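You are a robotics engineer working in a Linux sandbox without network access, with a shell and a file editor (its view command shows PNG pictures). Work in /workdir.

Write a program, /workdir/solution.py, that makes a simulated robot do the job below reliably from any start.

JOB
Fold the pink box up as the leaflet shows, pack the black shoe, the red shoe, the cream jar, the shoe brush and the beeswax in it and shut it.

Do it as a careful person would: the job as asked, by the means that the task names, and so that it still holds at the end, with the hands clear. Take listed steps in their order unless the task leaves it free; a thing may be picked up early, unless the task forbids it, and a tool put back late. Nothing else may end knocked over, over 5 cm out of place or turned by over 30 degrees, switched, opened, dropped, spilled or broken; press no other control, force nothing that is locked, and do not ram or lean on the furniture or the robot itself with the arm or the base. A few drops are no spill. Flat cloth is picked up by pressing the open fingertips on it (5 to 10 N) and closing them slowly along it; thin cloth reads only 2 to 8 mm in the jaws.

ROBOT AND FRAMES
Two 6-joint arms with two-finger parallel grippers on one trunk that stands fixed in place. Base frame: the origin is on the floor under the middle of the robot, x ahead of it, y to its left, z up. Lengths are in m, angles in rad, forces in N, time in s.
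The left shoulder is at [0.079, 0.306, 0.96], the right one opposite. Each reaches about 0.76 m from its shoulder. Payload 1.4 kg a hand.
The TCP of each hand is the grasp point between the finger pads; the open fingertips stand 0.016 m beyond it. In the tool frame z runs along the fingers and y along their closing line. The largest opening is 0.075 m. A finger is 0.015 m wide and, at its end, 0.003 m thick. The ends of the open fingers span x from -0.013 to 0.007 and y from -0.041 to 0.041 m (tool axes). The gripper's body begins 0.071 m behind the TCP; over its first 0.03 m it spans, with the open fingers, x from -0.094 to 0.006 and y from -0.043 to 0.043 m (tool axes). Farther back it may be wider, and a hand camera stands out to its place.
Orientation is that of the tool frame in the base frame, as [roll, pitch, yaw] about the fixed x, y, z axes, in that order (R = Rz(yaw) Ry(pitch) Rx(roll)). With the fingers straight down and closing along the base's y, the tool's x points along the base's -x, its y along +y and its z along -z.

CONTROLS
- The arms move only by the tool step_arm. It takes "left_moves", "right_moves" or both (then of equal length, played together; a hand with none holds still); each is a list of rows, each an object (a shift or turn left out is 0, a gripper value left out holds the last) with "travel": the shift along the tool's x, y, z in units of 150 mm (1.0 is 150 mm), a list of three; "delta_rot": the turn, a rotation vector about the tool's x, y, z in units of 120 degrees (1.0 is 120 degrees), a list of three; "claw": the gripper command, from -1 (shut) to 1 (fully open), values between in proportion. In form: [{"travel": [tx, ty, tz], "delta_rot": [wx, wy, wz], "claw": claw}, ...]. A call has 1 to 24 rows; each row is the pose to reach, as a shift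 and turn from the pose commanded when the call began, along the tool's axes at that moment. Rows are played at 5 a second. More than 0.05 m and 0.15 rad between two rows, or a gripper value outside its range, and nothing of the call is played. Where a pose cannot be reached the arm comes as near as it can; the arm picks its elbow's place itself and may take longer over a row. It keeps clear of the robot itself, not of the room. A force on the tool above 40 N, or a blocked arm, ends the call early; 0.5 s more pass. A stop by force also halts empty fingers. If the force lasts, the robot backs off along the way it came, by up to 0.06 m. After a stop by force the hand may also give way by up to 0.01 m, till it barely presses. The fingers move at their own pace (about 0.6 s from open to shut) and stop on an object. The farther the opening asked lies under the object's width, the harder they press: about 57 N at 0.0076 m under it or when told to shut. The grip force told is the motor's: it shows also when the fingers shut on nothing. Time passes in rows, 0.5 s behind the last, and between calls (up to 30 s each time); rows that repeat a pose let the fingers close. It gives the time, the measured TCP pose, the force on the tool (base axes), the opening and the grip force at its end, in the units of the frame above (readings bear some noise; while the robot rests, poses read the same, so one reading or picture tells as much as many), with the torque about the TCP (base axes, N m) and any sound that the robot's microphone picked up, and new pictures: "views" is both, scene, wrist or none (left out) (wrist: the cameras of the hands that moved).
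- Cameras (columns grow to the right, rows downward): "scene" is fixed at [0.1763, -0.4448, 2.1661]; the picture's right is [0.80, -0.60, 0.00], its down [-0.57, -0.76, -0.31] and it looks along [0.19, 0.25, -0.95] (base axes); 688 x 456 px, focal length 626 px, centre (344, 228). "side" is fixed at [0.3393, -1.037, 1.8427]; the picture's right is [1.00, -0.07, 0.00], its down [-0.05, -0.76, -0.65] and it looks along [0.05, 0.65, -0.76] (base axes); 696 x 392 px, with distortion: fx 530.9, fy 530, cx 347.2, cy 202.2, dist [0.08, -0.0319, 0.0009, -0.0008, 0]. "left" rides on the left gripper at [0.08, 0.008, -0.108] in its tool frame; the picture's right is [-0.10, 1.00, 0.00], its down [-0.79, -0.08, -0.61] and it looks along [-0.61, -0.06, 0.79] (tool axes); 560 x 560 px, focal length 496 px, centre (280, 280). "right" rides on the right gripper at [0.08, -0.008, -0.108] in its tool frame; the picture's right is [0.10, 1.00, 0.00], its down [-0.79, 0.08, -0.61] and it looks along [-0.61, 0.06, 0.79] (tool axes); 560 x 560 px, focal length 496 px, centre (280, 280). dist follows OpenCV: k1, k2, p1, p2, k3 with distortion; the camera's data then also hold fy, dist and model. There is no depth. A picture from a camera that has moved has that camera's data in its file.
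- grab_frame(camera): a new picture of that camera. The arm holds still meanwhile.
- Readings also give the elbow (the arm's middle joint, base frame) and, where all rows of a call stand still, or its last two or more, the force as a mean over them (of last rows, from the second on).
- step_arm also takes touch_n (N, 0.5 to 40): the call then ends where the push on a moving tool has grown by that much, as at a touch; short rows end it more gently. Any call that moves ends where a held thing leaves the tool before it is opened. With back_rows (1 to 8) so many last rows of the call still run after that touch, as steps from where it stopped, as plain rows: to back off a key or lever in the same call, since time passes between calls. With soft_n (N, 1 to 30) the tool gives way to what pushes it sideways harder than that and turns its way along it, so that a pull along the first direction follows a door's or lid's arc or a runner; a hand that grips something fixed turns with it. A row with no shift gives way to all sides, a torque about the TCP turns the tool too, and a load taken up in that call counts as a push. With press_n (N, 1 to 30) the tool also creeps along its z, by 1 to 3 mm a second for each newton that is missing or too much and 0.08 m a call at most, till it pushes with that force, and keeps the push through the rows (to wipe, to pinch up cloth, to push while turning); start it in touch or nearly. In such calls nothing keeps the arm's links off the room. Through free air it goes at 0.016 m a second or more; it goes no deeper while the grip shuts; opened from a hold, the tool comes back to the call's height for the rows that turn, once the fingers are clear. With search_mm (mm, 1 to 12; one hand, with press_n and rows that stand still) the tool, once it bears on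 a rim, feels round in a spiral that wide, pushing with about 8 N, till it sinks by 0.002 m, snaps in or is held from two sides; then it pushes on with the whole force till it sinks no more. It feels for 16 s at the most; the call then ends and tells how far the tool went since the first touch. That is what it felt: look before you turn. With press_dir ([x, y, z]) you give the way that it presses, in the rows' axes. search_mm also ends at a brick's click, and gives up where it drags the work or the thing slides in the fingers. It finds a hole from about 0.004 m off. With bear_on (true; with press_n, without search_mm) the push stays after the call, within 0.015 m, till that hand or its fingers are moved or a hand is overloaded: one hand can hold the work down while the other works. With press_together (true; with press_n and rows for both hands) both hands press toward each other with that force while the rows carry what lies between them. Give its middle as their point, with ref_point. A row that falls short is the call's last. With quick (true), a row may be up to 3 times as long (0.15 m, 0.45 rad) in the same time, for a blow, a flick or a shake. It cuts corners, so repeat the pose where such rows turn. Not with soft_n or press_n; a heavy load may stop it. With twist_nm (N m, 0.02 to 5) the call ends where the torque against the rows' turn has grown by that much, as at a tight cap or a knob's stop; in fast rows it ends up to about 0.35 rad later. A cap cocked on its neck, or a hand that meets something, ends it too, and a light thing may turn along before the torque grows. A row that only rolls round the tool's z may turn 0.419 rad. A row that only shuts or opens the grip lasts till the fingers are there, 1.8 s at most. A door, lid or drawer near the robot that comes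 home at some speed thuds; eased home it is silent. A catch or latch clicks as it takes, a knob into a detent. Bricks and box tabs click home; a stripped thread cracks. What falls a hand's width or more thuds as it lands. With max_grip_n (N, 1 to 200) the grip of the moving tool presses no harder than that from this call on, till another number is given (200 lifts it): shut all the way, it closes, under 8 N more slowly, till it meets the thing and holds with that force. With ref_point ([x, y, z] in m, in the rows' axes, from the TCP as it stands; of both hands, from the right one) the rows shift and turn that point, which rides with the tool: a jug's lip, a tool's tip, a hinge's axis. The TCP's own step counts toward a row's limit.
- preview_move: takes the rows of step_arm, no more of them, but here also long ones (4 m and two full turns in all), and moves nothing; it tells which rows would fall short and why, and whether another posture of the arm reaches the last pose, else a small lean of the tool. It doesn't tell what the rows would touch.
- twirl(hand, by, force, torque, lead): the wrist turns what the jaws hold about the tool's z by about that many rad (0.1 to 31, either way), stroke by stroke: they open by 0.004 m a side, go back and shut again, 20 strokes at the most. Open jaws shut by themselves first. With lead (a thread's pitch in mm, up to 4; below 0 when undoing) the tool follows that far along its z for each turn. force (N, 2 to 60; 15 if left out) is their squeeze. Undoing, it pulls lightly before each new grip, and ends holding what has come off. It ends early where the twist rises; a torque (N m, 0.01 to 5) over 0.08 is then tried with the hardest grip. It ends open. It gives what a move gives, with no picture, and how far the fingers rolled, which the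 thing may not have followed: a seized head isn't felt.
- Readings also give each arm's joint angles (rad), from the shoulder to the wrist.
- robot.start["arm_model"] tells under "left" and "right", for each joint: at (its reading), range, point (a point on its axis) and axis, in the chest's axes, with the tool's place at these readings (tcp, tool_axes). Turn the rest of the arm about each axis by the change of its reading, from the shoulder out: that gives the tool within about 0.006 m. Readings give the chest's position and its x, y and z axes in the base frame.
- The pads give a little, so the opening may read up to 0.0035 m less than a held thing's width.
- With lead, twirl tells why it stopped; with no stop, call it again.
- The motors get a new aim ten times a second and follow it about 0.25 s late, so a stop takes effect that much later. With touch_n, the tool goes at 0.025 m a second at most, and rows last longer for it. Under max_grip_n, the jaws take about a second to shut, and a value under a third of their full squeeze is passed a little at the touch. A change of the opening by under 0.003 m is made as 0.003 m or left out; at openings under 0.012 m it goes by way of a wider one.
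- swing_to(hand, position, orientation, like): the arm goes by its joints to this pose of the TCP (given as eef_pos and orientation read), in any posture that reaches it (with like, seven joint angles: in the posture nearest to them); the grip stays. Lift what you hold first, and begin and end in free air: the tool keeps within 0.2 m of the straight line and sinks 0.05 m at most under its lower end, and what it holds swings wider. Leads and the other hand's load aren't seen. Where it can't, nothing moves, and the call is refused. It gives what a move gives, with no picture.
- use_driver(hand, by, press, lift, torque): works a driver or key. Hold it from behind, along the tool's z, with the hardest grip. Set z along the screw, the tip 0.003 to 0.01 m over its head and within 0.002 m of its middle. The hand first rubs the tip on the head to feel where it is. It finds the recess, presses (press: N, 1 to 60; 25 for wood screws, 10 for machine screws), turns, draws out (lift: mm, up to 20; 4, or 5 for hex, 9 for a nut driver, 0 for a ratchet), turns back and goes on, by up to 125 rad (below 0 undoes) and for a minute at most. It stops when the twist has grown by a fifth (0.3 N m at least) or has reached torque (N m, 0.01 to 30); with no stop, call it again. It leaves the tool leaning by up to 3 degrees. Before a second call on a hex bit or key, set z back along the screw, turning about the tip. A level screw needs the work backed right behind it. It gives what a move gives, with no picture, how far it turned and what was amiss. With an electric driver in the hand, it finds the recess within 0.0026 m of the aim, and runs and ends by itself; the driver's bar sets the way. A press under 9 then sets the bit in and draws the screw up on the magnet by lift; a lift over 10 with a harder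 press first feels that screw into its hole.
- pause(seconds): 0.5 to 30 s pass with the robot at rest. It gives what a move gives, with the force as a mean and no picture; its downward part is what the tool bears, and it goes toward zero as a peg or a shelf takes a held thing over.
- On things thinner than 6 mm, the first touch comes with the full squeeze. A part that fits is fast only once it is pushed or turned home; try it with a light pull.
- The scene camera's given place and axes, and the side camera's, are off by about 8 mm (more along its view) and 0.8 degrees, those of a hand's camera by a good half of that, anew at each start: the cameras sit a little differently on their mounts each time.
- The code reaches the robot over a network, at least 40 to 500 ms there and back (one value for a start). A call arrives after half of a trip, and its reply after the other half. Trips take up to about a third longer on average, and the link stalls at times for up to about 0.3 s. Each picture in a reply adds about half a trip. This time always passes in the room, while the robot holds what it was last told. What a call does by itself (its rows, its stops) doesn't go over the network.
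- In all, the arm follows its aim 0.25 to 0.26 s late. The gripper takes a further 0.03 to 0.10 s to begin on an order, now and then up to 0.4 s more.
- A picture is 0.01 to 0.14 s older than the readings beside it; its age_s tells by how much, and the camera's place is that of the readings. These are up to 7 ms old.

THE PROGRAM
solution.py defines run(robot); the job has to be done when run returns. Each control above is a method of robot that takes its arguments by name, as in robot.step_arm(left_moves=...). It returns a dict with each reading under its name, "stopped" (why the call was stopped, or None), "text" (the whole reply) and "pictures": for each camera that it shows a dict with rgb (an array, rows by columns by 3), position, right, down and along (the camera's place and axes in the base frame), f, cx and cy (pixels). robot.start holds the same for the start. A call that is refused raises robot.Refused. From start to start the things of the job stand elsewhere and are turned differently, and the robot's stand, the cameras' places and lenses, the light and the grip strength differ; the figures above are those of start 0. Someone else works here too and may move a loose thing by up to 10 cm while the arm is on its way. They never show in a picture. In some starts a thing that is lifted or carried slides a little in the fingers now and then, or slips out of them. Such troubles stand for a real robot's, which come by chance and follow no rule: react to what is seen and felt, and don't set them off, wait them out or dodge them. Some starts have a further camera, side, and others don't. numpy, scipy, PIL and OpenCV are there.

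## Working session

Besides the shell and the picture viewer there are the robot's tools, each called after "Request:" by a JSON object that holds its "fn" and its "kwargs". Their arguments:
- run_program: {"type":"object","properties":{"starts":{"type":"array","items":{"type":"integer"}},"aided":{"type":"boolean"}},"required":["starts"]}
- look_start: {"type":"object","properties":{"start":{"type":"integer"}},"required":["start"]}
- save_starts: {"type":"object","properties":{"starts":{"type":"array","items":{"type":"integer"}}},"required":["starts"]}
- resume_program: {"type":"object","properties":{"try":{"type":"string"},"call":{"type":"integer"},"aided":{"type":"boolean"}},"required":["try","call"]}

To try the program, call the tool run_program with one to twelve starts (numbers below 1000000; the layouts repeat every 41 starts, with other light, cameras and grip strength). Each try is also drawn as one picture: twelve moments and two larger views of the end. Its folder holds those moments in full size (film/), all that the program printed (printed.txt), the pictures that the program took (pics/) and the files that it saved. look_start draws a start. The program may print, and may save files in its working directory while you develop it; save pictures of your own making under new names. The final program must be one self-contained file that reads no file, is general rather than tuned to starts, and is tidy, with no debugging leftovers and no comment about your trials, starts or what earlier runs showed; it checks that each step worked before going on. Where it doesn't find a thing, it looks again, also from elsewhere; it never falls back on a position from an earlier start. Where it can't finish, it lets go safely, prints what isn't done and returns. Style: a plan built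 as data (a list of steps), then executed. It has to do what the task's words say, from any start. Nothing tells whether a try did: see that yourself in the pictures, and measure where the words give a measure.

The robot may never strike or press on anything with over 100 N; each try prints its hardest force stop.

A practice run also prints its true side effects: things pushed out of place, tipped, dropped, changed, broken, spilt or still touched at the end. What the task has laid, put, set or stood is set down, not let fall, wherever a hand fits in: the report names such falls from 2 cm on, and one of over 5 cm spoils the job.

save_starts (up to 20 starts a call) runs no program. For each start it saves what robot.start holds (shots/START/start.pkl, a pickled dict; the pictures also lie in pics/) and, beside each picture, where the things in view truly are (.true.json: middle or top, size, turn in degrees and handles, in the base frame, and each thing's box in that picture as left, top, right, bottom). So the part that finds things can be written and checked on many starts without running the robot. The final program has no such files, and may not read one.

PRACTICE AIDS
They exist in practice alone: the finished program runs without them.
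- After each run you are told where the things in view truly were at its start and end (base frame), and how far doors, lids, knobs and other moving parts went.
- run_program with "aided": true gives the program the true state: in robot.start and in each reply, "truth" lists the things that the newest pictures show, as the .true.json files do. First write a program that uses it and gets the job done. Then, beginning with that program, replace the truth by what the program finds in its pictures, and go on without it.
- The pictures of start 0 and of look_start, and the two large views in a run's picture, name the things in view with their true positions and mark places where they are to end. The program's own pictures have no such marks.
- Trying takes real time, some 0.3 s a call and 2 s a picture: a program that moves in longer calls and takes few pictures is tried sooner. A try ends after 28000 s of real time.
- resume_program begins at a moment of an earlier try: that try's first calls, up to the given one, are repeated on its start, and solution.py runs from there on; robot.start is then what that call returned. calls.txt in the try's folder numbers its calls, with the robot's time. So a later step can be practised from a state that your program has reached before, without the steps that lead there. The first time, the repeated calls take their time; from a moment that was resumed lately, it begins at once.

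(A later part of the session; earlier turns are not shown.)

Request:
{"fn": "run_program", "kwargs": {"starts": [18,0,11,22,7,2,4,13], "aided": true}}

```text
start 18: the program ran to its end; ended at 1380 s after 650 calls; force stops 0; side effects: none; picture: runs/099_start18/film.png
truly, at the start (base frame, m): pink box middle [0.369, -0.078, 0.741], turned -2.0 degrees; black shoe middle [0.467, 0.286, 0.755], turned 96.0 degrees; pink box inside top [0.369, -0.077, 0.743], turned -2.0 degrees; red shoe middle [0.308, 0.339, 0.755], turned -48.0 degrees; cream jar middle [0.199, -0.373, 0.755], turned 26.0 degrees; shoe brush middle [0.521, -0.323, 0.753], turned -135.0 degrees; beeswax middle [0.433, -0.295, 0.751], turned -139.0 degrees; pink box inner wall middle [0.363, -0.215, 0.741], turned to 0.0 degrees (shut 90.0, open 0.0); pink box wall top middle [0.364, -0.192, 0.741], turned to -0.0 degrees (shut 90.0, open 0.0); pink box front wall middle [0.365, -0.168, 0.741], turned to -0.0 degrees (shut 90.0, open 0.0); pink box left front ear middle [0.223, -0.164, 0.741], turned to 0.0 degrees (shut 90.0, open 0.0); pink box left side middle [0.227, -0.072, 0.741], turned to 0.0 degrees (shut 90.0, open 0.0); pink box right front ear middle [0.507, -0.175, 0.741], turned to 0.0 degrees (shut 90.0, open 0.0); orange last forepart middle [0.326, -0.445, 0.767], turned -90.0 degrees; pink box right side middle [0.511, -0.084, 0.741], turned to 0.0 degrees (shut 90.0, open 0.0); pink box back wall middle [0.372, 0.011, 0.741], turned to -0.0 degrees (shut 90.0, open 0.0)
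truly, at the end (base frame, m): pink box middle [0.299, 0.044, 0.741], turned -179.0 degrees; black shoe middle [0.253, 0.068, 0.758], turned 90.0 degrees; pink box inside top [0.299, 0.042, 0.743], turned -179.0 degrees; red shoe middle [0.26, 0.01, 0.758], turned -89.0 degrees; cream jar middle [0.38, 0.066, 0.758], turned 22.0 degrees; shoe brush middle [0.365, 0.004, 0.756], turned -89.0 degrees; beeswax middle [0.334, 0.064, 0.754], turned -89.0 degrees; red last forepart middle [0.327, -0.53, 0.767], turned -90.0 degrees; green last forepart middle [0.326, -0.615, 0.767], turned -90.0 degrees; orange last forepart middle [0.326, -0.445, 0.767], turned -90.0 degrees; yellow last forepart middle [0.471, -0.53, 0.767], turned -90.0 degrees; blue last forepart middle [0.471, -0.615, 0.767], turned -90.0 degrees
truly, parts that move: pink box inner wall turns from 90 (shut) to 0 (open) degrees: 0 at the start, -0.2 to 110.2 on the way, 102 at the end; pink box wall top turns from 90 (shut) to 0 (open) degrees: -0 at the start, -0.2 to 98.3 on the way, 76.7 at the end; pink box front wall turns from 90 (shut) to 0 (open) degrees: -0 at the start, -2.3 to 91.5 on the way, 89.5 at the end; pink box left front ear turns from 90 (shut) to 0 (open) degrees: 0 at the start, -33.8 to 152.7 on the way, 89.5 at the end; pink box left side turns from 90 (shut) to 0 (open) degrees: 0 at the start, 0 to 149.5 on the way, 88.3 at the end; pink box right front ear turns from 90 (shut) to 0 (open) degrees: 0 at the start, -32.6 to 151.9 on the way, 89.5 at the end; pink box right side turns from 90 (shut) to 0 (open) degrees: 0 at the start, 0 to 149.1 on the way, 88.6 at the end; pink box back wall turns from 90 (shut) to 0 (open) degrees: -0 at the start, -0.8 to 90.6 on the way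, 87.8 at the end
The box is folded, packed and shut.

start 0: the program ran to its end; ended at 1906 s after 1069 calls; force stops 0; side effects: none; picture: runs/099_start0/film.png
truly, at the start (base frame, m): pink box middle [0.485, -0.171, 0.741], turned -10.0 degrees; black shoe middle [0.433, 0.234, 0.755], turned 76.0 degrees; pink box inside top [0.486, -0.169, 0.743], turned -10.0 degrees; red shoe middle [0.579, 0.262, 0.755], turned 170.0 degrees; cream jar middle [0.422, -0.427, 0.755], turned 22.0 degrees; shoe brush middle [0.709, -0.358, 0.753], turned -76.0 degrees; beeswax middle [0.328, -0.376, 0.751], turned -150.0 degrees; red last forepart middle [0.427, -0.63, 0.767], turned -90.0 degrees; orange last forepart middle [0.426, -0.545, 0.767], turned -90.0 degrees; green last forepart middle [0.426, -0.715, 0.767], turned -90.0 degrees; yellow last forepart middle [0.571, -0.63, 0.767], turned -90.0 degrees; blue last forepart middle [0.571, -0.715, 0.767], turned -90.0 degrees; pink box inner wall middle [0.463, -0.306, 0.741], turned to 0.0 degrees (shut 90.0, open 0.0); pink box left front ear middle [0.33, -0.237, 0.741], turned to 0.0 degrees (shut 90.0, open 0.0); pink box left lid wing middle [0.384, 0.026, 0.741], turned to 0.0 degrees (shut 90.0, open 0.0); pink box wall top middle [0.466, -0.283, 0.741], turned to -0.0 degrees (shut 90.0, open 0.0)
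truly, at the end (base frame, m): pink box middle [0.426, 0.088, 0.741], turned 30.0 degrees; black shoe middle [0.479, 0.086, 0.758], turned -66.0 degrees; pink box inside top [0.425, 0.089, 0.743], turned 30.0 degrees; red shoe middle [0.467, 0.134, 0.758], turned -79.0 degrees; cream jar middle [0.368, 0.029, 0.758], turned 63.0 degrees; shoe brush middle [0.375, 0.098, 0.756], turned 131.0 degrees; beeswax middle [0.407, 0.055, 0.754], turned -62.0 degrees; orange last forepart middle [0.426, -0.545, 0.767], turned -90.0 degrees; red last forepart middle [0.427, -0.63, 0.767], turned -90.0 degrees; green last forepart middle [0.426, -0.715, 0.767], turned -90.0 degrees; yellow last forepart middle [0.571, -0.63, 0.767], turned -90.0 degrees
truly, parts that move: pink box inner wall turns from 90 (shut) to 0 (open) degrees: 0 at the start, 0 to 109.5 on the way, 104 at the end; pink box left front ear turns from 90 (shut) to 0 (open) degrees: 0 at the start, -36.5 to 151.5 on the way, 89.6 at the end; pink box left lid wing turns from 90 (shut) to 0 (open) degrees: 0 at the start, -65.4 to 131.6 on the way, -11.1 at the end; pink box wall top turns from 90 (shut) to 0 (open) degrees: -0 at the start, -0.2 to 98.2 on the way, 74.6 at the end; pink box left back ear turns from 90 (shut) to 0 (open) degrees: 0 at the start, -37 to 153.2 on the way, 127.7 at the end; pink box lid flap turns from 90 (shut) to 0 (open) degrees: 0 at the start, 0 to 130.8 on the way, 62 at the end; pink box lid turns from 90 (shut) to 0 (open) degrees: -0 at the start, -0.7 to 129.8 on the way, 77.5 at the end; pink box back wall turns from 90 (shut) to 0 (open) degrees: -0 at the start, -0.2 to 91 on the way, 21.9 at the end
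Setback: the black shoe is not between the jaws
Setback: an arm cannot follow its way
Setback: an arm cannot follow its way
Setback: there is no place to put the black shoe aside
Setback: the lid's flap would not go in
Setback: the lid's flap would not go in
Setback: the hand did not get hold of the box
Setback: the box cannot be made out
Setback: the lid did not stay folded
Setback: the box cannot be made out
Setback: the fingers did not hook over the lid's rim
The box is folded, packed and shut.

start 11: the program ran to its end; ended at 1590 s after 836 calls; force stops 0; side effects: none; picture: runs/099_start11/film.png
truly, at the start (base frame, m): pink box middle [0.522, -0.094, 0.741], turned -23.0 degrees; black shoe middle [0.385, 0.218, 0.755], turned 162.0 degrees; pink box inside top [0.522, -0.093, 0.743], turned -23.0 degrees; red shoe middle [0.485, 0.268, 0.755], turned 19.0 degrees; cream jar middle [0.558, -0.346, 0.755], turned 175.0 degrees; shoe brush middle [0.573, -0.453, 0.753], turned -92.0 degrees; beeswax middle [0.363, -0.323, 0.751], turned 11.0 degrees; pink box left back ear middle [0.427, 0.044, 0.741], turned to 0.0 degrees (shut 90.0, open 0.0); pink box left side middle [0.391, -0.038, 0.741], turned to 0.0 degrees (shut 90.0, open 0.0); pink box left lid wing middle [0.471, 0.121, 0.741], turned to 0.0 degrees (shut 90.0, open 0.0); pink box left front ear middle [0.355, -0.122, 0.741], turned to 0.0 degrees (shut 90.0, open 0.0); orange last forepart middle [0.426, -0.545, 0.767], turned -90.0 degrees; pink box back wall middle [0.558, -0.012, 0.741], turned to -0.0 degrees (shut 90.0, open 0.0); red last forepart middle [0.427, -0.63, 0.767], turned -90.0 degrees; pink box lid middle [0.591, 0.066, 0.741], turned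 to -0.0 degrees (shut 90.0, open 0.0); pink box front wall middle [0.486, -0.177, 0.741], turned to -0.0 degrees (shut 90.0, open 0.0)
truly, at the end (base frame, m): pink box middle [0.487, -0.031, 0.741], turned 135.0 degrees; black shoe middle [0.468, 0.022, 0.758], turned 45.0 degrees; pink box inside top [0.486, -0.032, 0.743], turned 135.0 degrees; red shoe middle [0.554, 0.322, 0.755], turned 92.0 degrees; cream jar middle [0.559, -0.067, 0.758], turned 138.0 degrees; shoe brush middle [0.504, -0.097, 0.756], turned -129.0 degrees; beeswax middle [0.525, -0.041, 0.754], turned 47.0 degrees; orange last forepart middle [0.426, -0.545, 0.767], turned -90.0 degrees; red last forepart middle [0.427, -0.63, 0.767], turned -90.0 degrees; green last forepart middle [0.426, -0.715, 0.767], turned -90.0 degrees; pink box lid flap middle [0.34, -0.179, 0.848], turned to 67.6 degrees (shut 90.0, open 0.0); yellow last forepart middle [0.571, -0.63, 0.767], turned -90.0 degrees
truly, parts that move: pink box left back ear turns from 90 (shut) to 0 (open) degrees: 0 at the start, -31.4 to 152.6 on the way, 89 at the end; pink box left side turns from 90 (shut) to 0 (open) degrees: 0 at the start, 0 to 148.8 on the way, 88.5 at the end; pink box left lid wing turns from 90 (shut) to 0 (open) degrees: 0 at the start, 0 to 136.8 on the way, 80 at the end; pink box left front ear turns from 90 (shut) to 0 (open) degrees: 0 at the start, -30.8 to 152.6 on the way, 89.5 at the end; pink box back wall turns from 90 (shut) to 0 (open) degrees: -0 at the start, -2.5 to 86.8 on the way, 33.4 at the end; pink box lid turns from 90 (shut) to 0 (open) degrees: -0 at the start, -1.9 to 13 on the way, -1 at the end; pink box front wall turns from 90 (shut) to 0 (open) degrees: -0 at the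 start, -0 to 91.4 on the way, 89.4 at the end; pink box lid flap turns from 90 (shut) to 0 (open) degrees: 0 at the start, 0 to 116.6 on the way, 67.6 at the end
Setback: the right side slipped off the finger
Setback: the red shoe is not where it was
Setback: the red shoe is not where it was
Setback: the red shoe is not where it was
Setback: the red shoe is not where it was
Setback: the red shoe is not where it was
Setback: the red shoe is not where it was
Setback: the red shoe is not where it was
Setback: the red shoe is not where it was
Not done: pack the things; shut the lid

start 22: the program ran to its end; ended at 1432 s after 807 calls; force stops 0; side effects: none; picture: runs/099_start22/film.png
truly, at the start (base frame, m): pink box middle [0.398, -0.135, 0.741], turned -166.0 degrees; black shoe middle [0.522, 0.179, 0.755], turned -105.0 degrees; pink box inside top [0.398, -0.137, 0.743], turned -166.0 degrees; red shoe middle [0.352, 0.156, 0.755], turned 172.0 degrees; cream jar middle [0.477, -0.497, 0.755], turned -161.0 degrees; shoe brush middle [0.257, -0.568, 0.753], turned -62.0 degrees; beeswax middle [0.358, -0.461, 0.751], turned -105.0 degrees; pink box inner wall middle [0.365, -0.002, 0.741], turned to 0.0 degrees (shut 90.0, open 0.0); pink box wall top middle [0.371, -0.025, 0.741], turned to -0.0 degrees (shut 90.0, open 0.0); pink box right front ear middle [0.238, -0.081, 0.741], turned to 0.0 degrees (shut 90.0, open 0.0); pink box front wall middle [0.376, -0.048, 0.741], turned to -0.0 degrees (shut 90.0, open 0.0); pink box right side middle [0.26, -0.169, 0.741], turned to 0.0 degrees (shut 90.0, open 0.0); orange last forepart middle [0.326, -0.645, 0.767], turned -90.0 degrees; pink box left front ear middle [0.514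, -0.012, 0.741], turned to 0.0 degrees (shut 90.0, open 0.0); red last forepart middle [0.327, -0.73, 0.767], turned -90.0 degrees; pink box right back ear middle [0.282, -0.256, 0.741], turned to 0.0 degrees (shut 90.0, open 0.0)
truly, at the end (base frame, m): pink box middle [0.376, 0.076, 0.741], turned -180.0 degrees; black shoe middle [0.328, 0.099, 0.758], turned 90.0 degrees; pink box inside top [0.376, 0.074, 0.743], turned -180.0 degrees; red shoe middle [0.331, 0.04, 0.758], turned 89.0 degrees; cream jar middle [0.46, 0.095, 0.758], turned -137.0 degrees; shoe brush middle [0.437, 0.036, 0.756], turned 90.0 degrees; beeswax middle [0.408, 0.097, 0.754], turned -88.0 degrees; orange last forepart middle [0.326, -0.645, 0.767], turned -90.0 degrees; red last forepart middle [0.327, -0.73, 0.767], turned -90.0 degrees; green last forepart middle [0.326, -0.815, 0.767], turned -90.0 degrees; yellow last forepart middle [0.471, -0.73, 0.767], turned -90.0 degrees; blue last forepart middle [0.471, -0.815, 0.767], turned -90.0 degrees
truly, parts that move: pink box inner wall turns from 90 (shut) to 0 (open) degrees: 0 at the start, 0 to 108.7 on the way, 102 at the end; pink box wall top turns from 90 (shut) to 0 (open) degrees: -0 at the start, -0 to 98.6 on the way, 76.7 at the end; pink box right front ear turns from 90 (shut) to 0 (open) degrees: 0 at the start, -32.8 to 152.4 on the way, 89.8 at the end; pink box front wall turns from 90 (shut) to 0 (open) degrees: -0 at the start, -0 to 91.5 on the way, 89.5 at the end; pink box right side turns from 90 (shut) to 0 (open) degrees: 0 at the start, 0 to 149.3 on the way, 88.2 at the end; pink box left front ear turns from 90 (shut) to 0 (open) degrees: 0 at the start, -34.4 to 152.5 on the way, 89.8 at the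 end; pink box right back ear turns from 90 (shut) to 0 (open) degrees: 0 at the start, -33.4 to 143.1 on the way, 85 at the end; pink box right lid wing turns from 90 (shut) to 0 (open) degrees: 0 at the start, 0 to 127.5 on the way, 70.8 at the end
Setback: an arm cannot follow its way
Setback: the lid's flap would not go in
Setback: the hands cannot move the box on
Setback: there is no place for the box at which the arms can go on
Setback: there is no place for the box at which the arms can go on
Setback: there is no place for the box at which the arms can go on
Setback: there is no place for the box at which the arms can go on
Setback: there is no place for the box at which the arms can go on
Setback: there is no place for the box at which the arms can go on
Setback: there is no place for the box at which the arms can go on
Not done: shut the lid

start 7: the program ran to its end; ended at 1540 s after 846 calls; force stops 0; side effects: none; picture: runs/099_start7/film.png
truly, at the start (base frame, m): pink box middle [0.485, -0.169, 0.741], turned 12.0 degrees; black shoe middle [0.36, 0.208, 0.755], turned -85.0 degrees; pink box inside top [0.485, -0.168, 0.743], turned 12.0 degrees; red shoe middle [0.583, 0.215, 0.755], turned 178.0 degrees; cream jar middle [0.438, -0.402, 0.755], turned 103.0 degrees; shoe brush middle [0.62, -0.454, 0.753], turned -61.0 degrees; beeswax middle [0.522, -0.384, 0.751], turned 82.0 degrees; pink box left lid wing middle [0.319, -0.024, 0.741], turned to 0.0 degrees (shut 90.0, open 0.0); pink box left back ear middle [0.328, -0.112, 0.741], turned to 0.0 degrees (shut 90.0, open 0.0); pink box lid middle [0.449, 0.001, 0.741], turned to 0.0 degrees (shut 90.0, open 0.0); pink box lid flap middle [0.432, 0.08, 0.741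], turned to 0.0 degrees (shut 90.0, open 0.0); pink box back wall middle [0.466, -0.081, 0.741], turned to -0.0 degrees (shut 90.0, open 0.0); pink box left side middle [0.346, -0.199, 0.741], turned to 0.0 degrees (shut 90.0, open 0.0); orange last forepart middle [0.376, -0.595, 0.767], turned -90.0 degrees; red last forepart middle [0.377, -0.68, 0.767], turned -90.0 degrees; pink box right lid wing middle [0.577, 0.031, 0.741], turned to 0.0 degrees (shut 90.0, open 0.0)
truly, at the end (base frame, m): pink box middle [0.316, 0.116, 0.741], turned -172.0 degrees; black shoe middle [0.267, 0.136, 0.758], turned 96.0 degrees; pink box inside top [0.316, 0.115, 0.743], turned -172.0 degrees; red shoe middle [0.27, 0.082, 0.758], turned 96.0 degrees; cream jar middle [0.405, 0.168, 0.758], turned 136.0 degrees; shoe brush middle [0.385, 0.092, 0.756], turned -78.0 degrees; beeswax middle [0.35, 0.139, 0.754], turned -82.0 degrees; orange last forepart middle [0.376, -0.595, 0.767], turned -90.0 degrees; red last forepart middle [0.377, -0.68, 0.767], turned -90.0 degrees; green last forepart middle [0.376, -0.765, 0.767], turned -90.0 degrees; yellow last forepart middle [0.521, -0.68, 0.767], turned -90.0 degrees; pink box wall top middle [0.307, 0.182, 0.783], turned to 76.2 degrees (shut 90.0, open 0.0); blue last forepart middle [0.521, -0.765, 0.767], turned -90.0 degrees; pink box front wall middle [0.306, 0.185, 0.762], turned to 89.5 degrees (shut 90.0, open 0.0)
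truly, parts that move: pink box left lid wing turns from 90 (shut) to 0 (open) degrees: 0 at the start, 0 to 144.2 on the way, 83.6 at the end; pink box left back ear turns from 90 (shut) to 0 (open) degrees: 0 at the start, -32 to 152.6 on the way, 89.4 at the end; pink box lid turns from 90 (shut) to 0 (open) degrees: 0 at the start, -2.5 to 45.6 on the way, 23.7 at the end; pink box lid flap turns from 90 (shut) to 0 (open) degrees: 0 at the start, 0 to 140.5 on the way, 83.9 at the end; pink box back wall turns from 90 (shut) to 0 (open) degrees: -0 at the start, -1.3 to 91.5 on the way, 49.6 at the end; pink box left side turns from 90 (shut) to 0 (open) degrees: 0 at the start, 0 to 149 on the way, 88.3 at the end; pink box right lid wing turns from 90 (shut) to 0 (open) degrees: 0 at the start, 0 to 132.4 on the way, 70 at the end; pink box left front ear turns from 90 (shut) to 0 (open) degrees: 0 at the start, -31.4 to 152.6 on the way, 89.5 at the end
Setback: the right side is not between the jaws
Setback: the black shoe is not between the jaws
Setback: there is no place to put the black shoe aside
Setback: the lid's flap would not go in
Setback: the hand did not get hold of the box
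Setback: the hand did not get hold of the box
Setback: the hand did not get hold of the box
Setback: the hand did not get hold of the box
Setback: the hand did not get hold of the box
Setback: the hand did not get hold of the box
Setback: the hand did not get hold of the box
Setback: the hand did not get hold of the box
Not done: shut the lid

start 2: the program ran to its end; ended at 1022 s after 504 calls; force stops 1, the hardest at 40 N; side effects: none; picture: runs/099_start2/film.png
truly, at the start (base frame, m): pink box middle [0.415, -0.175, 0.741], turned 7.0 degrees; black shoe middle [0.505, 0.173, 0.755], turned -90.0 degrees; pink box inside top [0.414, -0.173, 0.743], turned 7.0 degrees; red shoe middle [0.376, 0.261, 0.755], turned -102.0 degrees; cream jar middle [0.502, -0.533, 0.755], turned 102.0 degrees; shoe brush middle [0.508, -0.435, 0.753], turned -108.0 degrees; beeswax middle [0.283, -0.383, 0.751], turned -7.0 degrees; orange last forepart middle [0.376, -0.545, 0.767], turned -90.0 degrees; red last forepart middle [0.377, -0.63, 0.767], turned -90.0 degrees; green last forepart middle [0.376, -0.715, 0.767], turned -90.0 degrees; pink box lid flap middle [0.386, 0.078, 0.741], turned to 0.0 degrees (shut 90.0, open 0.0); pink box left front ear middle [0.284, -0.281, 0.741], turned to 0.0 degrees (shut 90.0, open 0.0); yellow last forepart middle [0.521, -0.63, 0.767], turned -90.0 degrees; pink box inner wall middle [0.43, -0.311, 0.741], turned to 0.0 degrees (shut 90.0, open 0.0); pink box lid middle [0.395, -0.001, 0.741], turned to -0.0 degrees (shut 90.0, open 0.0); pink box wall top middle [0.428, -0.287, 0.741], turned to -0.0 degrees (shut 90.0, open 0.0)
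truly, at the end (base frame, m): pink box middle [0.426, 0.0, 0.742], turned 0.0 degrees; black shoe middle [0.529, 0.317, 0.755], turned -89.0 degrees; pink box inside top [0.426, 0.002, 0.743], turned 0.0 degrees; red shoe middle [0.329, 0.319, 0.755], turned -91.0 degrees; cream jar middle [0.502, -0.533, 0.755], turned 102.0 degrees; shoe brush middle [0.508, -0.435, 0.753], turned -108.0 degrees; beeswax middle [0.283, -0.383, 0.751], turned -7.0 degrees; orange last forepart middle [0.376, -0.545, 0.767], turned -90.0 degrees; red last forepart middle [0.377, -0.63, 0.767], turned -90.0 degrees; green last forepart middle [0.376, -0.715, 0.767], turned -90.0 degrees; yellow last forepart middle [0.521, -0.63, 0.767], turned -90.0 degrees; blue last forepart middle [0.521, -0.715, 0.767], turned -90.0 degrees; pink box lid flap middle [0.427, 0.255, 0.742], turned to 0.1 degrees (shut 90.0, open 0.0)
truly, parts that move: pink box lid flap turns from 90 (shut) to 0 (open) degrees: 0 at the start, 0 to 0.1 on the way, 0.1 at the end; pink box left front ear turns from 90 (shut) to 0 (open) degrees: 0 at the start, -30.5 to 152.4 on the way, 89.5 at the end; pink box inner wall turns from 90 (shut) to 0 (open) degrees: 0 at the start, 0 to 109.7 on the way, 98 at the end; pink box lid turns from 90 (shut) to 0 (open) degrees: -0 at the start, -0.2 to 1.1 on the way, 0 at the end; pink box wall top turns from 90 (shut) to 0 (open) degrees: -0 at the start, -0.2 to 98.1 on the way, 80.9 at the end; pink box left side turns from 90 (shut) to 0 (open) degrees: 0 at the start, 0 to 148.8 on the way, 88.5 at the end; pink box right lid wing turns from 90 (shut) to 0 (open) degrees: 0 at the start, 0 to 0.2 on the way, 0.2 at the end; pink box right back ear turns from 90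 (shut) to 0 (open) degrees: 0 at the start, -37 to 130 on the way, 75.8 at the end
Setback: a move was stopped (stopped in row 7 (right hand): the force on the tool passed its limit at 40 N (the readings are from after the stop); the commanded pose is now the measured one)
Setback: the box is not where it was
Setback: the box cannot be made out
Setback: the hand did not get hold of the box
Setback: the box cannot be made out
Setback: the box is not where it was
Setback: the hand did not get hold of the box
Setback: the box is not where it was
Setback: the box is not where it was
Not done: fold the front wall up, over and into its slots; raise the back wall with the lid; fold the lid's wings in; fold the lid's flap in; pack the things; shut the lid

start 4: the program ran to its end; ended at 2193 s after 1176 calls; force stops 0; side effects: none; picture: runs/099_start4/film.png
truly, at the start (base frame, m): pink box middle [0.318, -0.143, 0.741], turned -171.0 degrees; black shoe middle [0.446, 0.13, 0.755], turned 124.0 degrees; pink box inside top [0.319, -0.145, 0.743], turned -171.0 degrees; red shoe middle [0.406, 0.236, 0.755], turned -104.0 degrees; cream jar middle [0.51, -0.239, 0.755], turned 85.0 degrees; shoe brush middle [0.269, -0.491, 0.753], turned 12.0 degrees; beeswax middle [0.525, -0.425, 0.751], turned 84.0 degrees; pink box inner wall middle [0.297, -0.008, 0.741], turned to 0.0 degrees (shut 90.0, open 0.0); pink box wall top middle [0.301, -0.031, 0.741], turned to -0.0 degrees (shut 90.0, open 0.0); pink box front wall middle [0.304, -0.054, 0.741], turned to -0.0 degrees (shut 90.0, open 0.0); pink box back wall middle [0.333, -0.232, 0.741], turned to -0.0 degrees (shut 90.0, open 0.0); pink box lid middle [0.346, -0.315, 0.741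], turned to 0.0 degrees (shut 90.0, open 0.0); pink box right front ear middle [0.164, -0.075, 0.741], turned to 0.0 degrees (shut 90.0, open 0.0); pink box right back ear middle [0.192, -0.253, 0.741], turned to 0.0 degrees (shut 90.0, open 0.0); pink box right lid wing middle [0.215, -0.338, 0.741], turned to 0.0 degrees (shut 90.0, open 0.0); pink box left front ear middle [0.444, -0.031, 0.741], turned to 0.0 degrees (shut 90.0, open 0.0)
truly, at the end (base frame, m): pink box middle [0.297, -0.124, 0.741], turned -30.0 degrees; black shoe middle [0.327, -0.166, 0.758], turned 65.0 degrees; pink box inside top [0.298, -0.123, 0.743], turned -30.0 degrees; red shoe middle [0.357, -0.119, 0.758], turned -123.0 degrees; cream jar middle [0.213, -0.082, 0.758], turned -10.0 degrees; shoe brush middle [0.267, -0.059, 0.756], turned 59.0 degrees; beeswax middle [0.257, -0.12, 0.754], turned 70.0 degrees; orange last forepart middle [0.276, -0.595, 0.767], turned -90.0 degrees; red last forepart middle [0.277, -0.68, 0.767], turned -90.0 degrees; green last forepart middle [0.276, -0.765, 0.767], turned -90.0 degrees; yellow last forepart middle [0.421, -0.68, 0.767], turned -90.0 degrees; blue last forepart middle [0.421, -0.765, 0.767], turned -90.0 degrees; pink box wall top middle [0.264, -0.181, 0.784], turned to 73.8 degrees (shut 90.0, open 0.0); pink box front wall middle [0.262, -0.184, 0.762], turned to 89.6 degrees (shut 90.0, open 0.0); pink box inner wall middle [0.266, -0.178, 0.764], turned to 104.8 degrees (shut 90.0, open 0.0)
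truly, parts that move: pink box inner wall turns from 90 (shut) to 0 (open) degrees: 0 at the start, 0 to 110.2 on the way, 104.8 at the end; pink box wall top turns from 90 (shut) to 0 (open) degrees: -0 at the start, -0 to 98.3 on the way, 73.8 at the end; pink box front wall turns from 90 (shut) to 0 (open) degrees: -0 at the start, -2.5 to 91.3 on the way, 89.6 at the end; pink box back wall turns from 90 (shut) to 0 (open) degrees: -0 at the start, -7.3 to 91.4 on the way, 49.2 at the end; pink box lid turns from 90 (shut) to 0 (open) degrees: 0 at the start, -0.6 to 45.8 on the way, 24 at the end; pink box right front ear turns from 90 (shut) to 0 (open) degrees: 0 at the start, -39.9 to 153 on the way, 89.5 at the end; pink box right back ear turns from 90 (shut) to 0 (open) degrees: 0 at the start, -40.4 to 153 on the way, 89.7 at the end; pink box right lid wing turns from 90 (shut) to 0 (open) degrees: 0 at the start, 0 to 132.2 on the way, 68.6 at the end
Setback: the cream jar is not between the jaws
Setback: the box is not where it was
Setback: the red shoe did not come down to its place
Setback: the lid's flap would not go in
Setback: the fingers did not hook over the lid's rim
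Setback: the fingers did not hook over the lid's rim
Setback: the fingers did not hook over the lid's rim
Setback: the fingers did not hook over the lid's rim
Setback: the lid's flap would not go in
Setback: the hand did not get hold of the box
Setback: the hand did not get hold of the box
Setback: the hand did not get hold of the box
Not done: shut the lid

start 13: the program ran to its end; ended at 1298 s after 820 calls; force stops 0; side effects: none; picture: runs/099_start13/film.png
truly, at the start (base frame, m): pink box middle [0.389, -0.031, 0.741], turned 83.0 degrees; black shoe middle [0.304, 0.188, 0.755], turned -98.0 degrees; pink box inside top [0.387, -0.031, 0.743], turned 83.0 degrees; red shoe middle [0.495, 0.293, 0.755], turned -88.0 degrees; cream jar middle [0.281, -0.302, 0.755], turned 167.0 degrees; shoe brush middle [0.376, -0.294, 0.753], turned -69.0 degrees; beeswax middle [0.474, -0.319, 0.751], turned -65.0 degrees; orange last forepart middle [0.326, -0.495, 0.767], turned -90.0 degrees; pink box right lid wing middle [0.23, 0.123, 0.741], turned to 0.0 degrees (shut 90.0, open 0.0); pink box right back ear middle [0.319, 0.121, 0.741], turned to 0.0 degrees (shut 90.0, open 0.0); red last forepart middle [0.327, -0.58, 0.767], turned -90.0 degrees; pink box lid middle [0.216, -0.009, 0.741], turned to -0.0 degrees (shut 90.0, open 0.0); pink box back wall middle [0.3, -0.02, 0.741], turned to -0.0 degrees (shut 90.0, open 0.0); pink box right side middle [0.407, 0.11, 0.741], turned to 0.0 degrees (shut 90.0, open 0.0); pink box lid flap middle [0.136, 0.002, 0.741], turned to -0.0 degrees (shut 90.0, open 0.0); green last forepart middle [0.326, -0.665, 0.767], turned -90.0 degrees
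truly, at the end (base frame, m): pink box middle [0.463, 0.122, 0.741], turned 60.0 degrees; black shoe middle [0.276, 0.368, 0.755], turned -109.0 degrees; pink box inside top [0.461, 0.123, 0.743], turned 60.0 degrees; red shoe middle [0.454, 0.177, 0.758], turned 148.0 degrees; cream jar middle [0.438, 0.039, 0.758], turned 119.0 degrees; shoe brush middle [0.394, 0.09, 0.756], turned -27.0 degrees; beeswax middle [0.462, 0.08, 0.754], turned -28.0 degrees; red last forepart middle [0.327, -0.58, 0.767], turned -90.0 degrees; orange last forepart middle [0.326, -0.495, 0.767], turned -90.0 degrees; green last forepart middle [0.326, -0.665, 0.767], turned -90.0 degrees; yellow last forepart middle [0.471, -0.58, 0.767], turned -90.0 degrees; blue last forepart middle [0.471, -0.665, 0.767], turned -90.0 degrees; pink box right lid wing middle [0.391, 0.302, 0.813], turned to 76.6 degrees (shut 90.0, open 0.0); pink box lid flap middle [0.282, 0.225, 0.85], turned to 66.0 degrees (shut 90.0, open 0.0); pink box lid middle [0.326, 0.2, 0.799], turned to -0.6 degrees (shut 90.0, open 0.0)
truly, parts that move: pink box right lid wing turns from 90 (shut) to 0 (open) degrees: 0 at the start, 0 to 132.2 on the way, 76.6 at the end; pink box right back ear turns from 90 (shut) to 0 (open) degrees: 0 at the start, -27.5 to 145 on the way, 84.6 at the end; pink box lid turns from 90 (shut) to 0 (open) degrees: -0 at the start, -0.6 to 12.8 on the way, -0.6 at the end; pink box back wall turns from 90 (shut) to 0 (open) degrees: -0 at the start, -2 to 41 on the way, 33.5 at the end; pink box right side turns from 90 (shut) to 0 (open) degrees: 0 at the start, 0 to 147.5 on the way, 88 at the end; pink box lid flap turns from 90 (shut) to 0 (open) degrees: -0 at the start,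 -0 to 114.4 on the way, 66 at the end; pink box left back ear turns from 90 (shut) to 0 (open) degrees: 0 at the start, -23.1 to 152.5 on the way, 88.9 at the end; pink box left side turns from 90 (shut) to 0 (open) degrees: 0 at the start, 0 to 146 on the way, 88.1 at the end
Setback: the right side slipped off the finger
Setback: a move was stopped (stopped in row 5 (left hand): the held thing left the tool; the commanded pose is now the measured one)
Setback: the black shoe is not where it was
Setback: the black shoe is not where it was
Setback: the black shoe is not where it was
Setback: the black shoe is not where it was
Setback: the black shoe is not where it was
Setback: the black shoe is not where it was
Setback: the black shoe is not where it was
Setback: the black shoe is not where it was
Not done: pack the things; shut the lid
```

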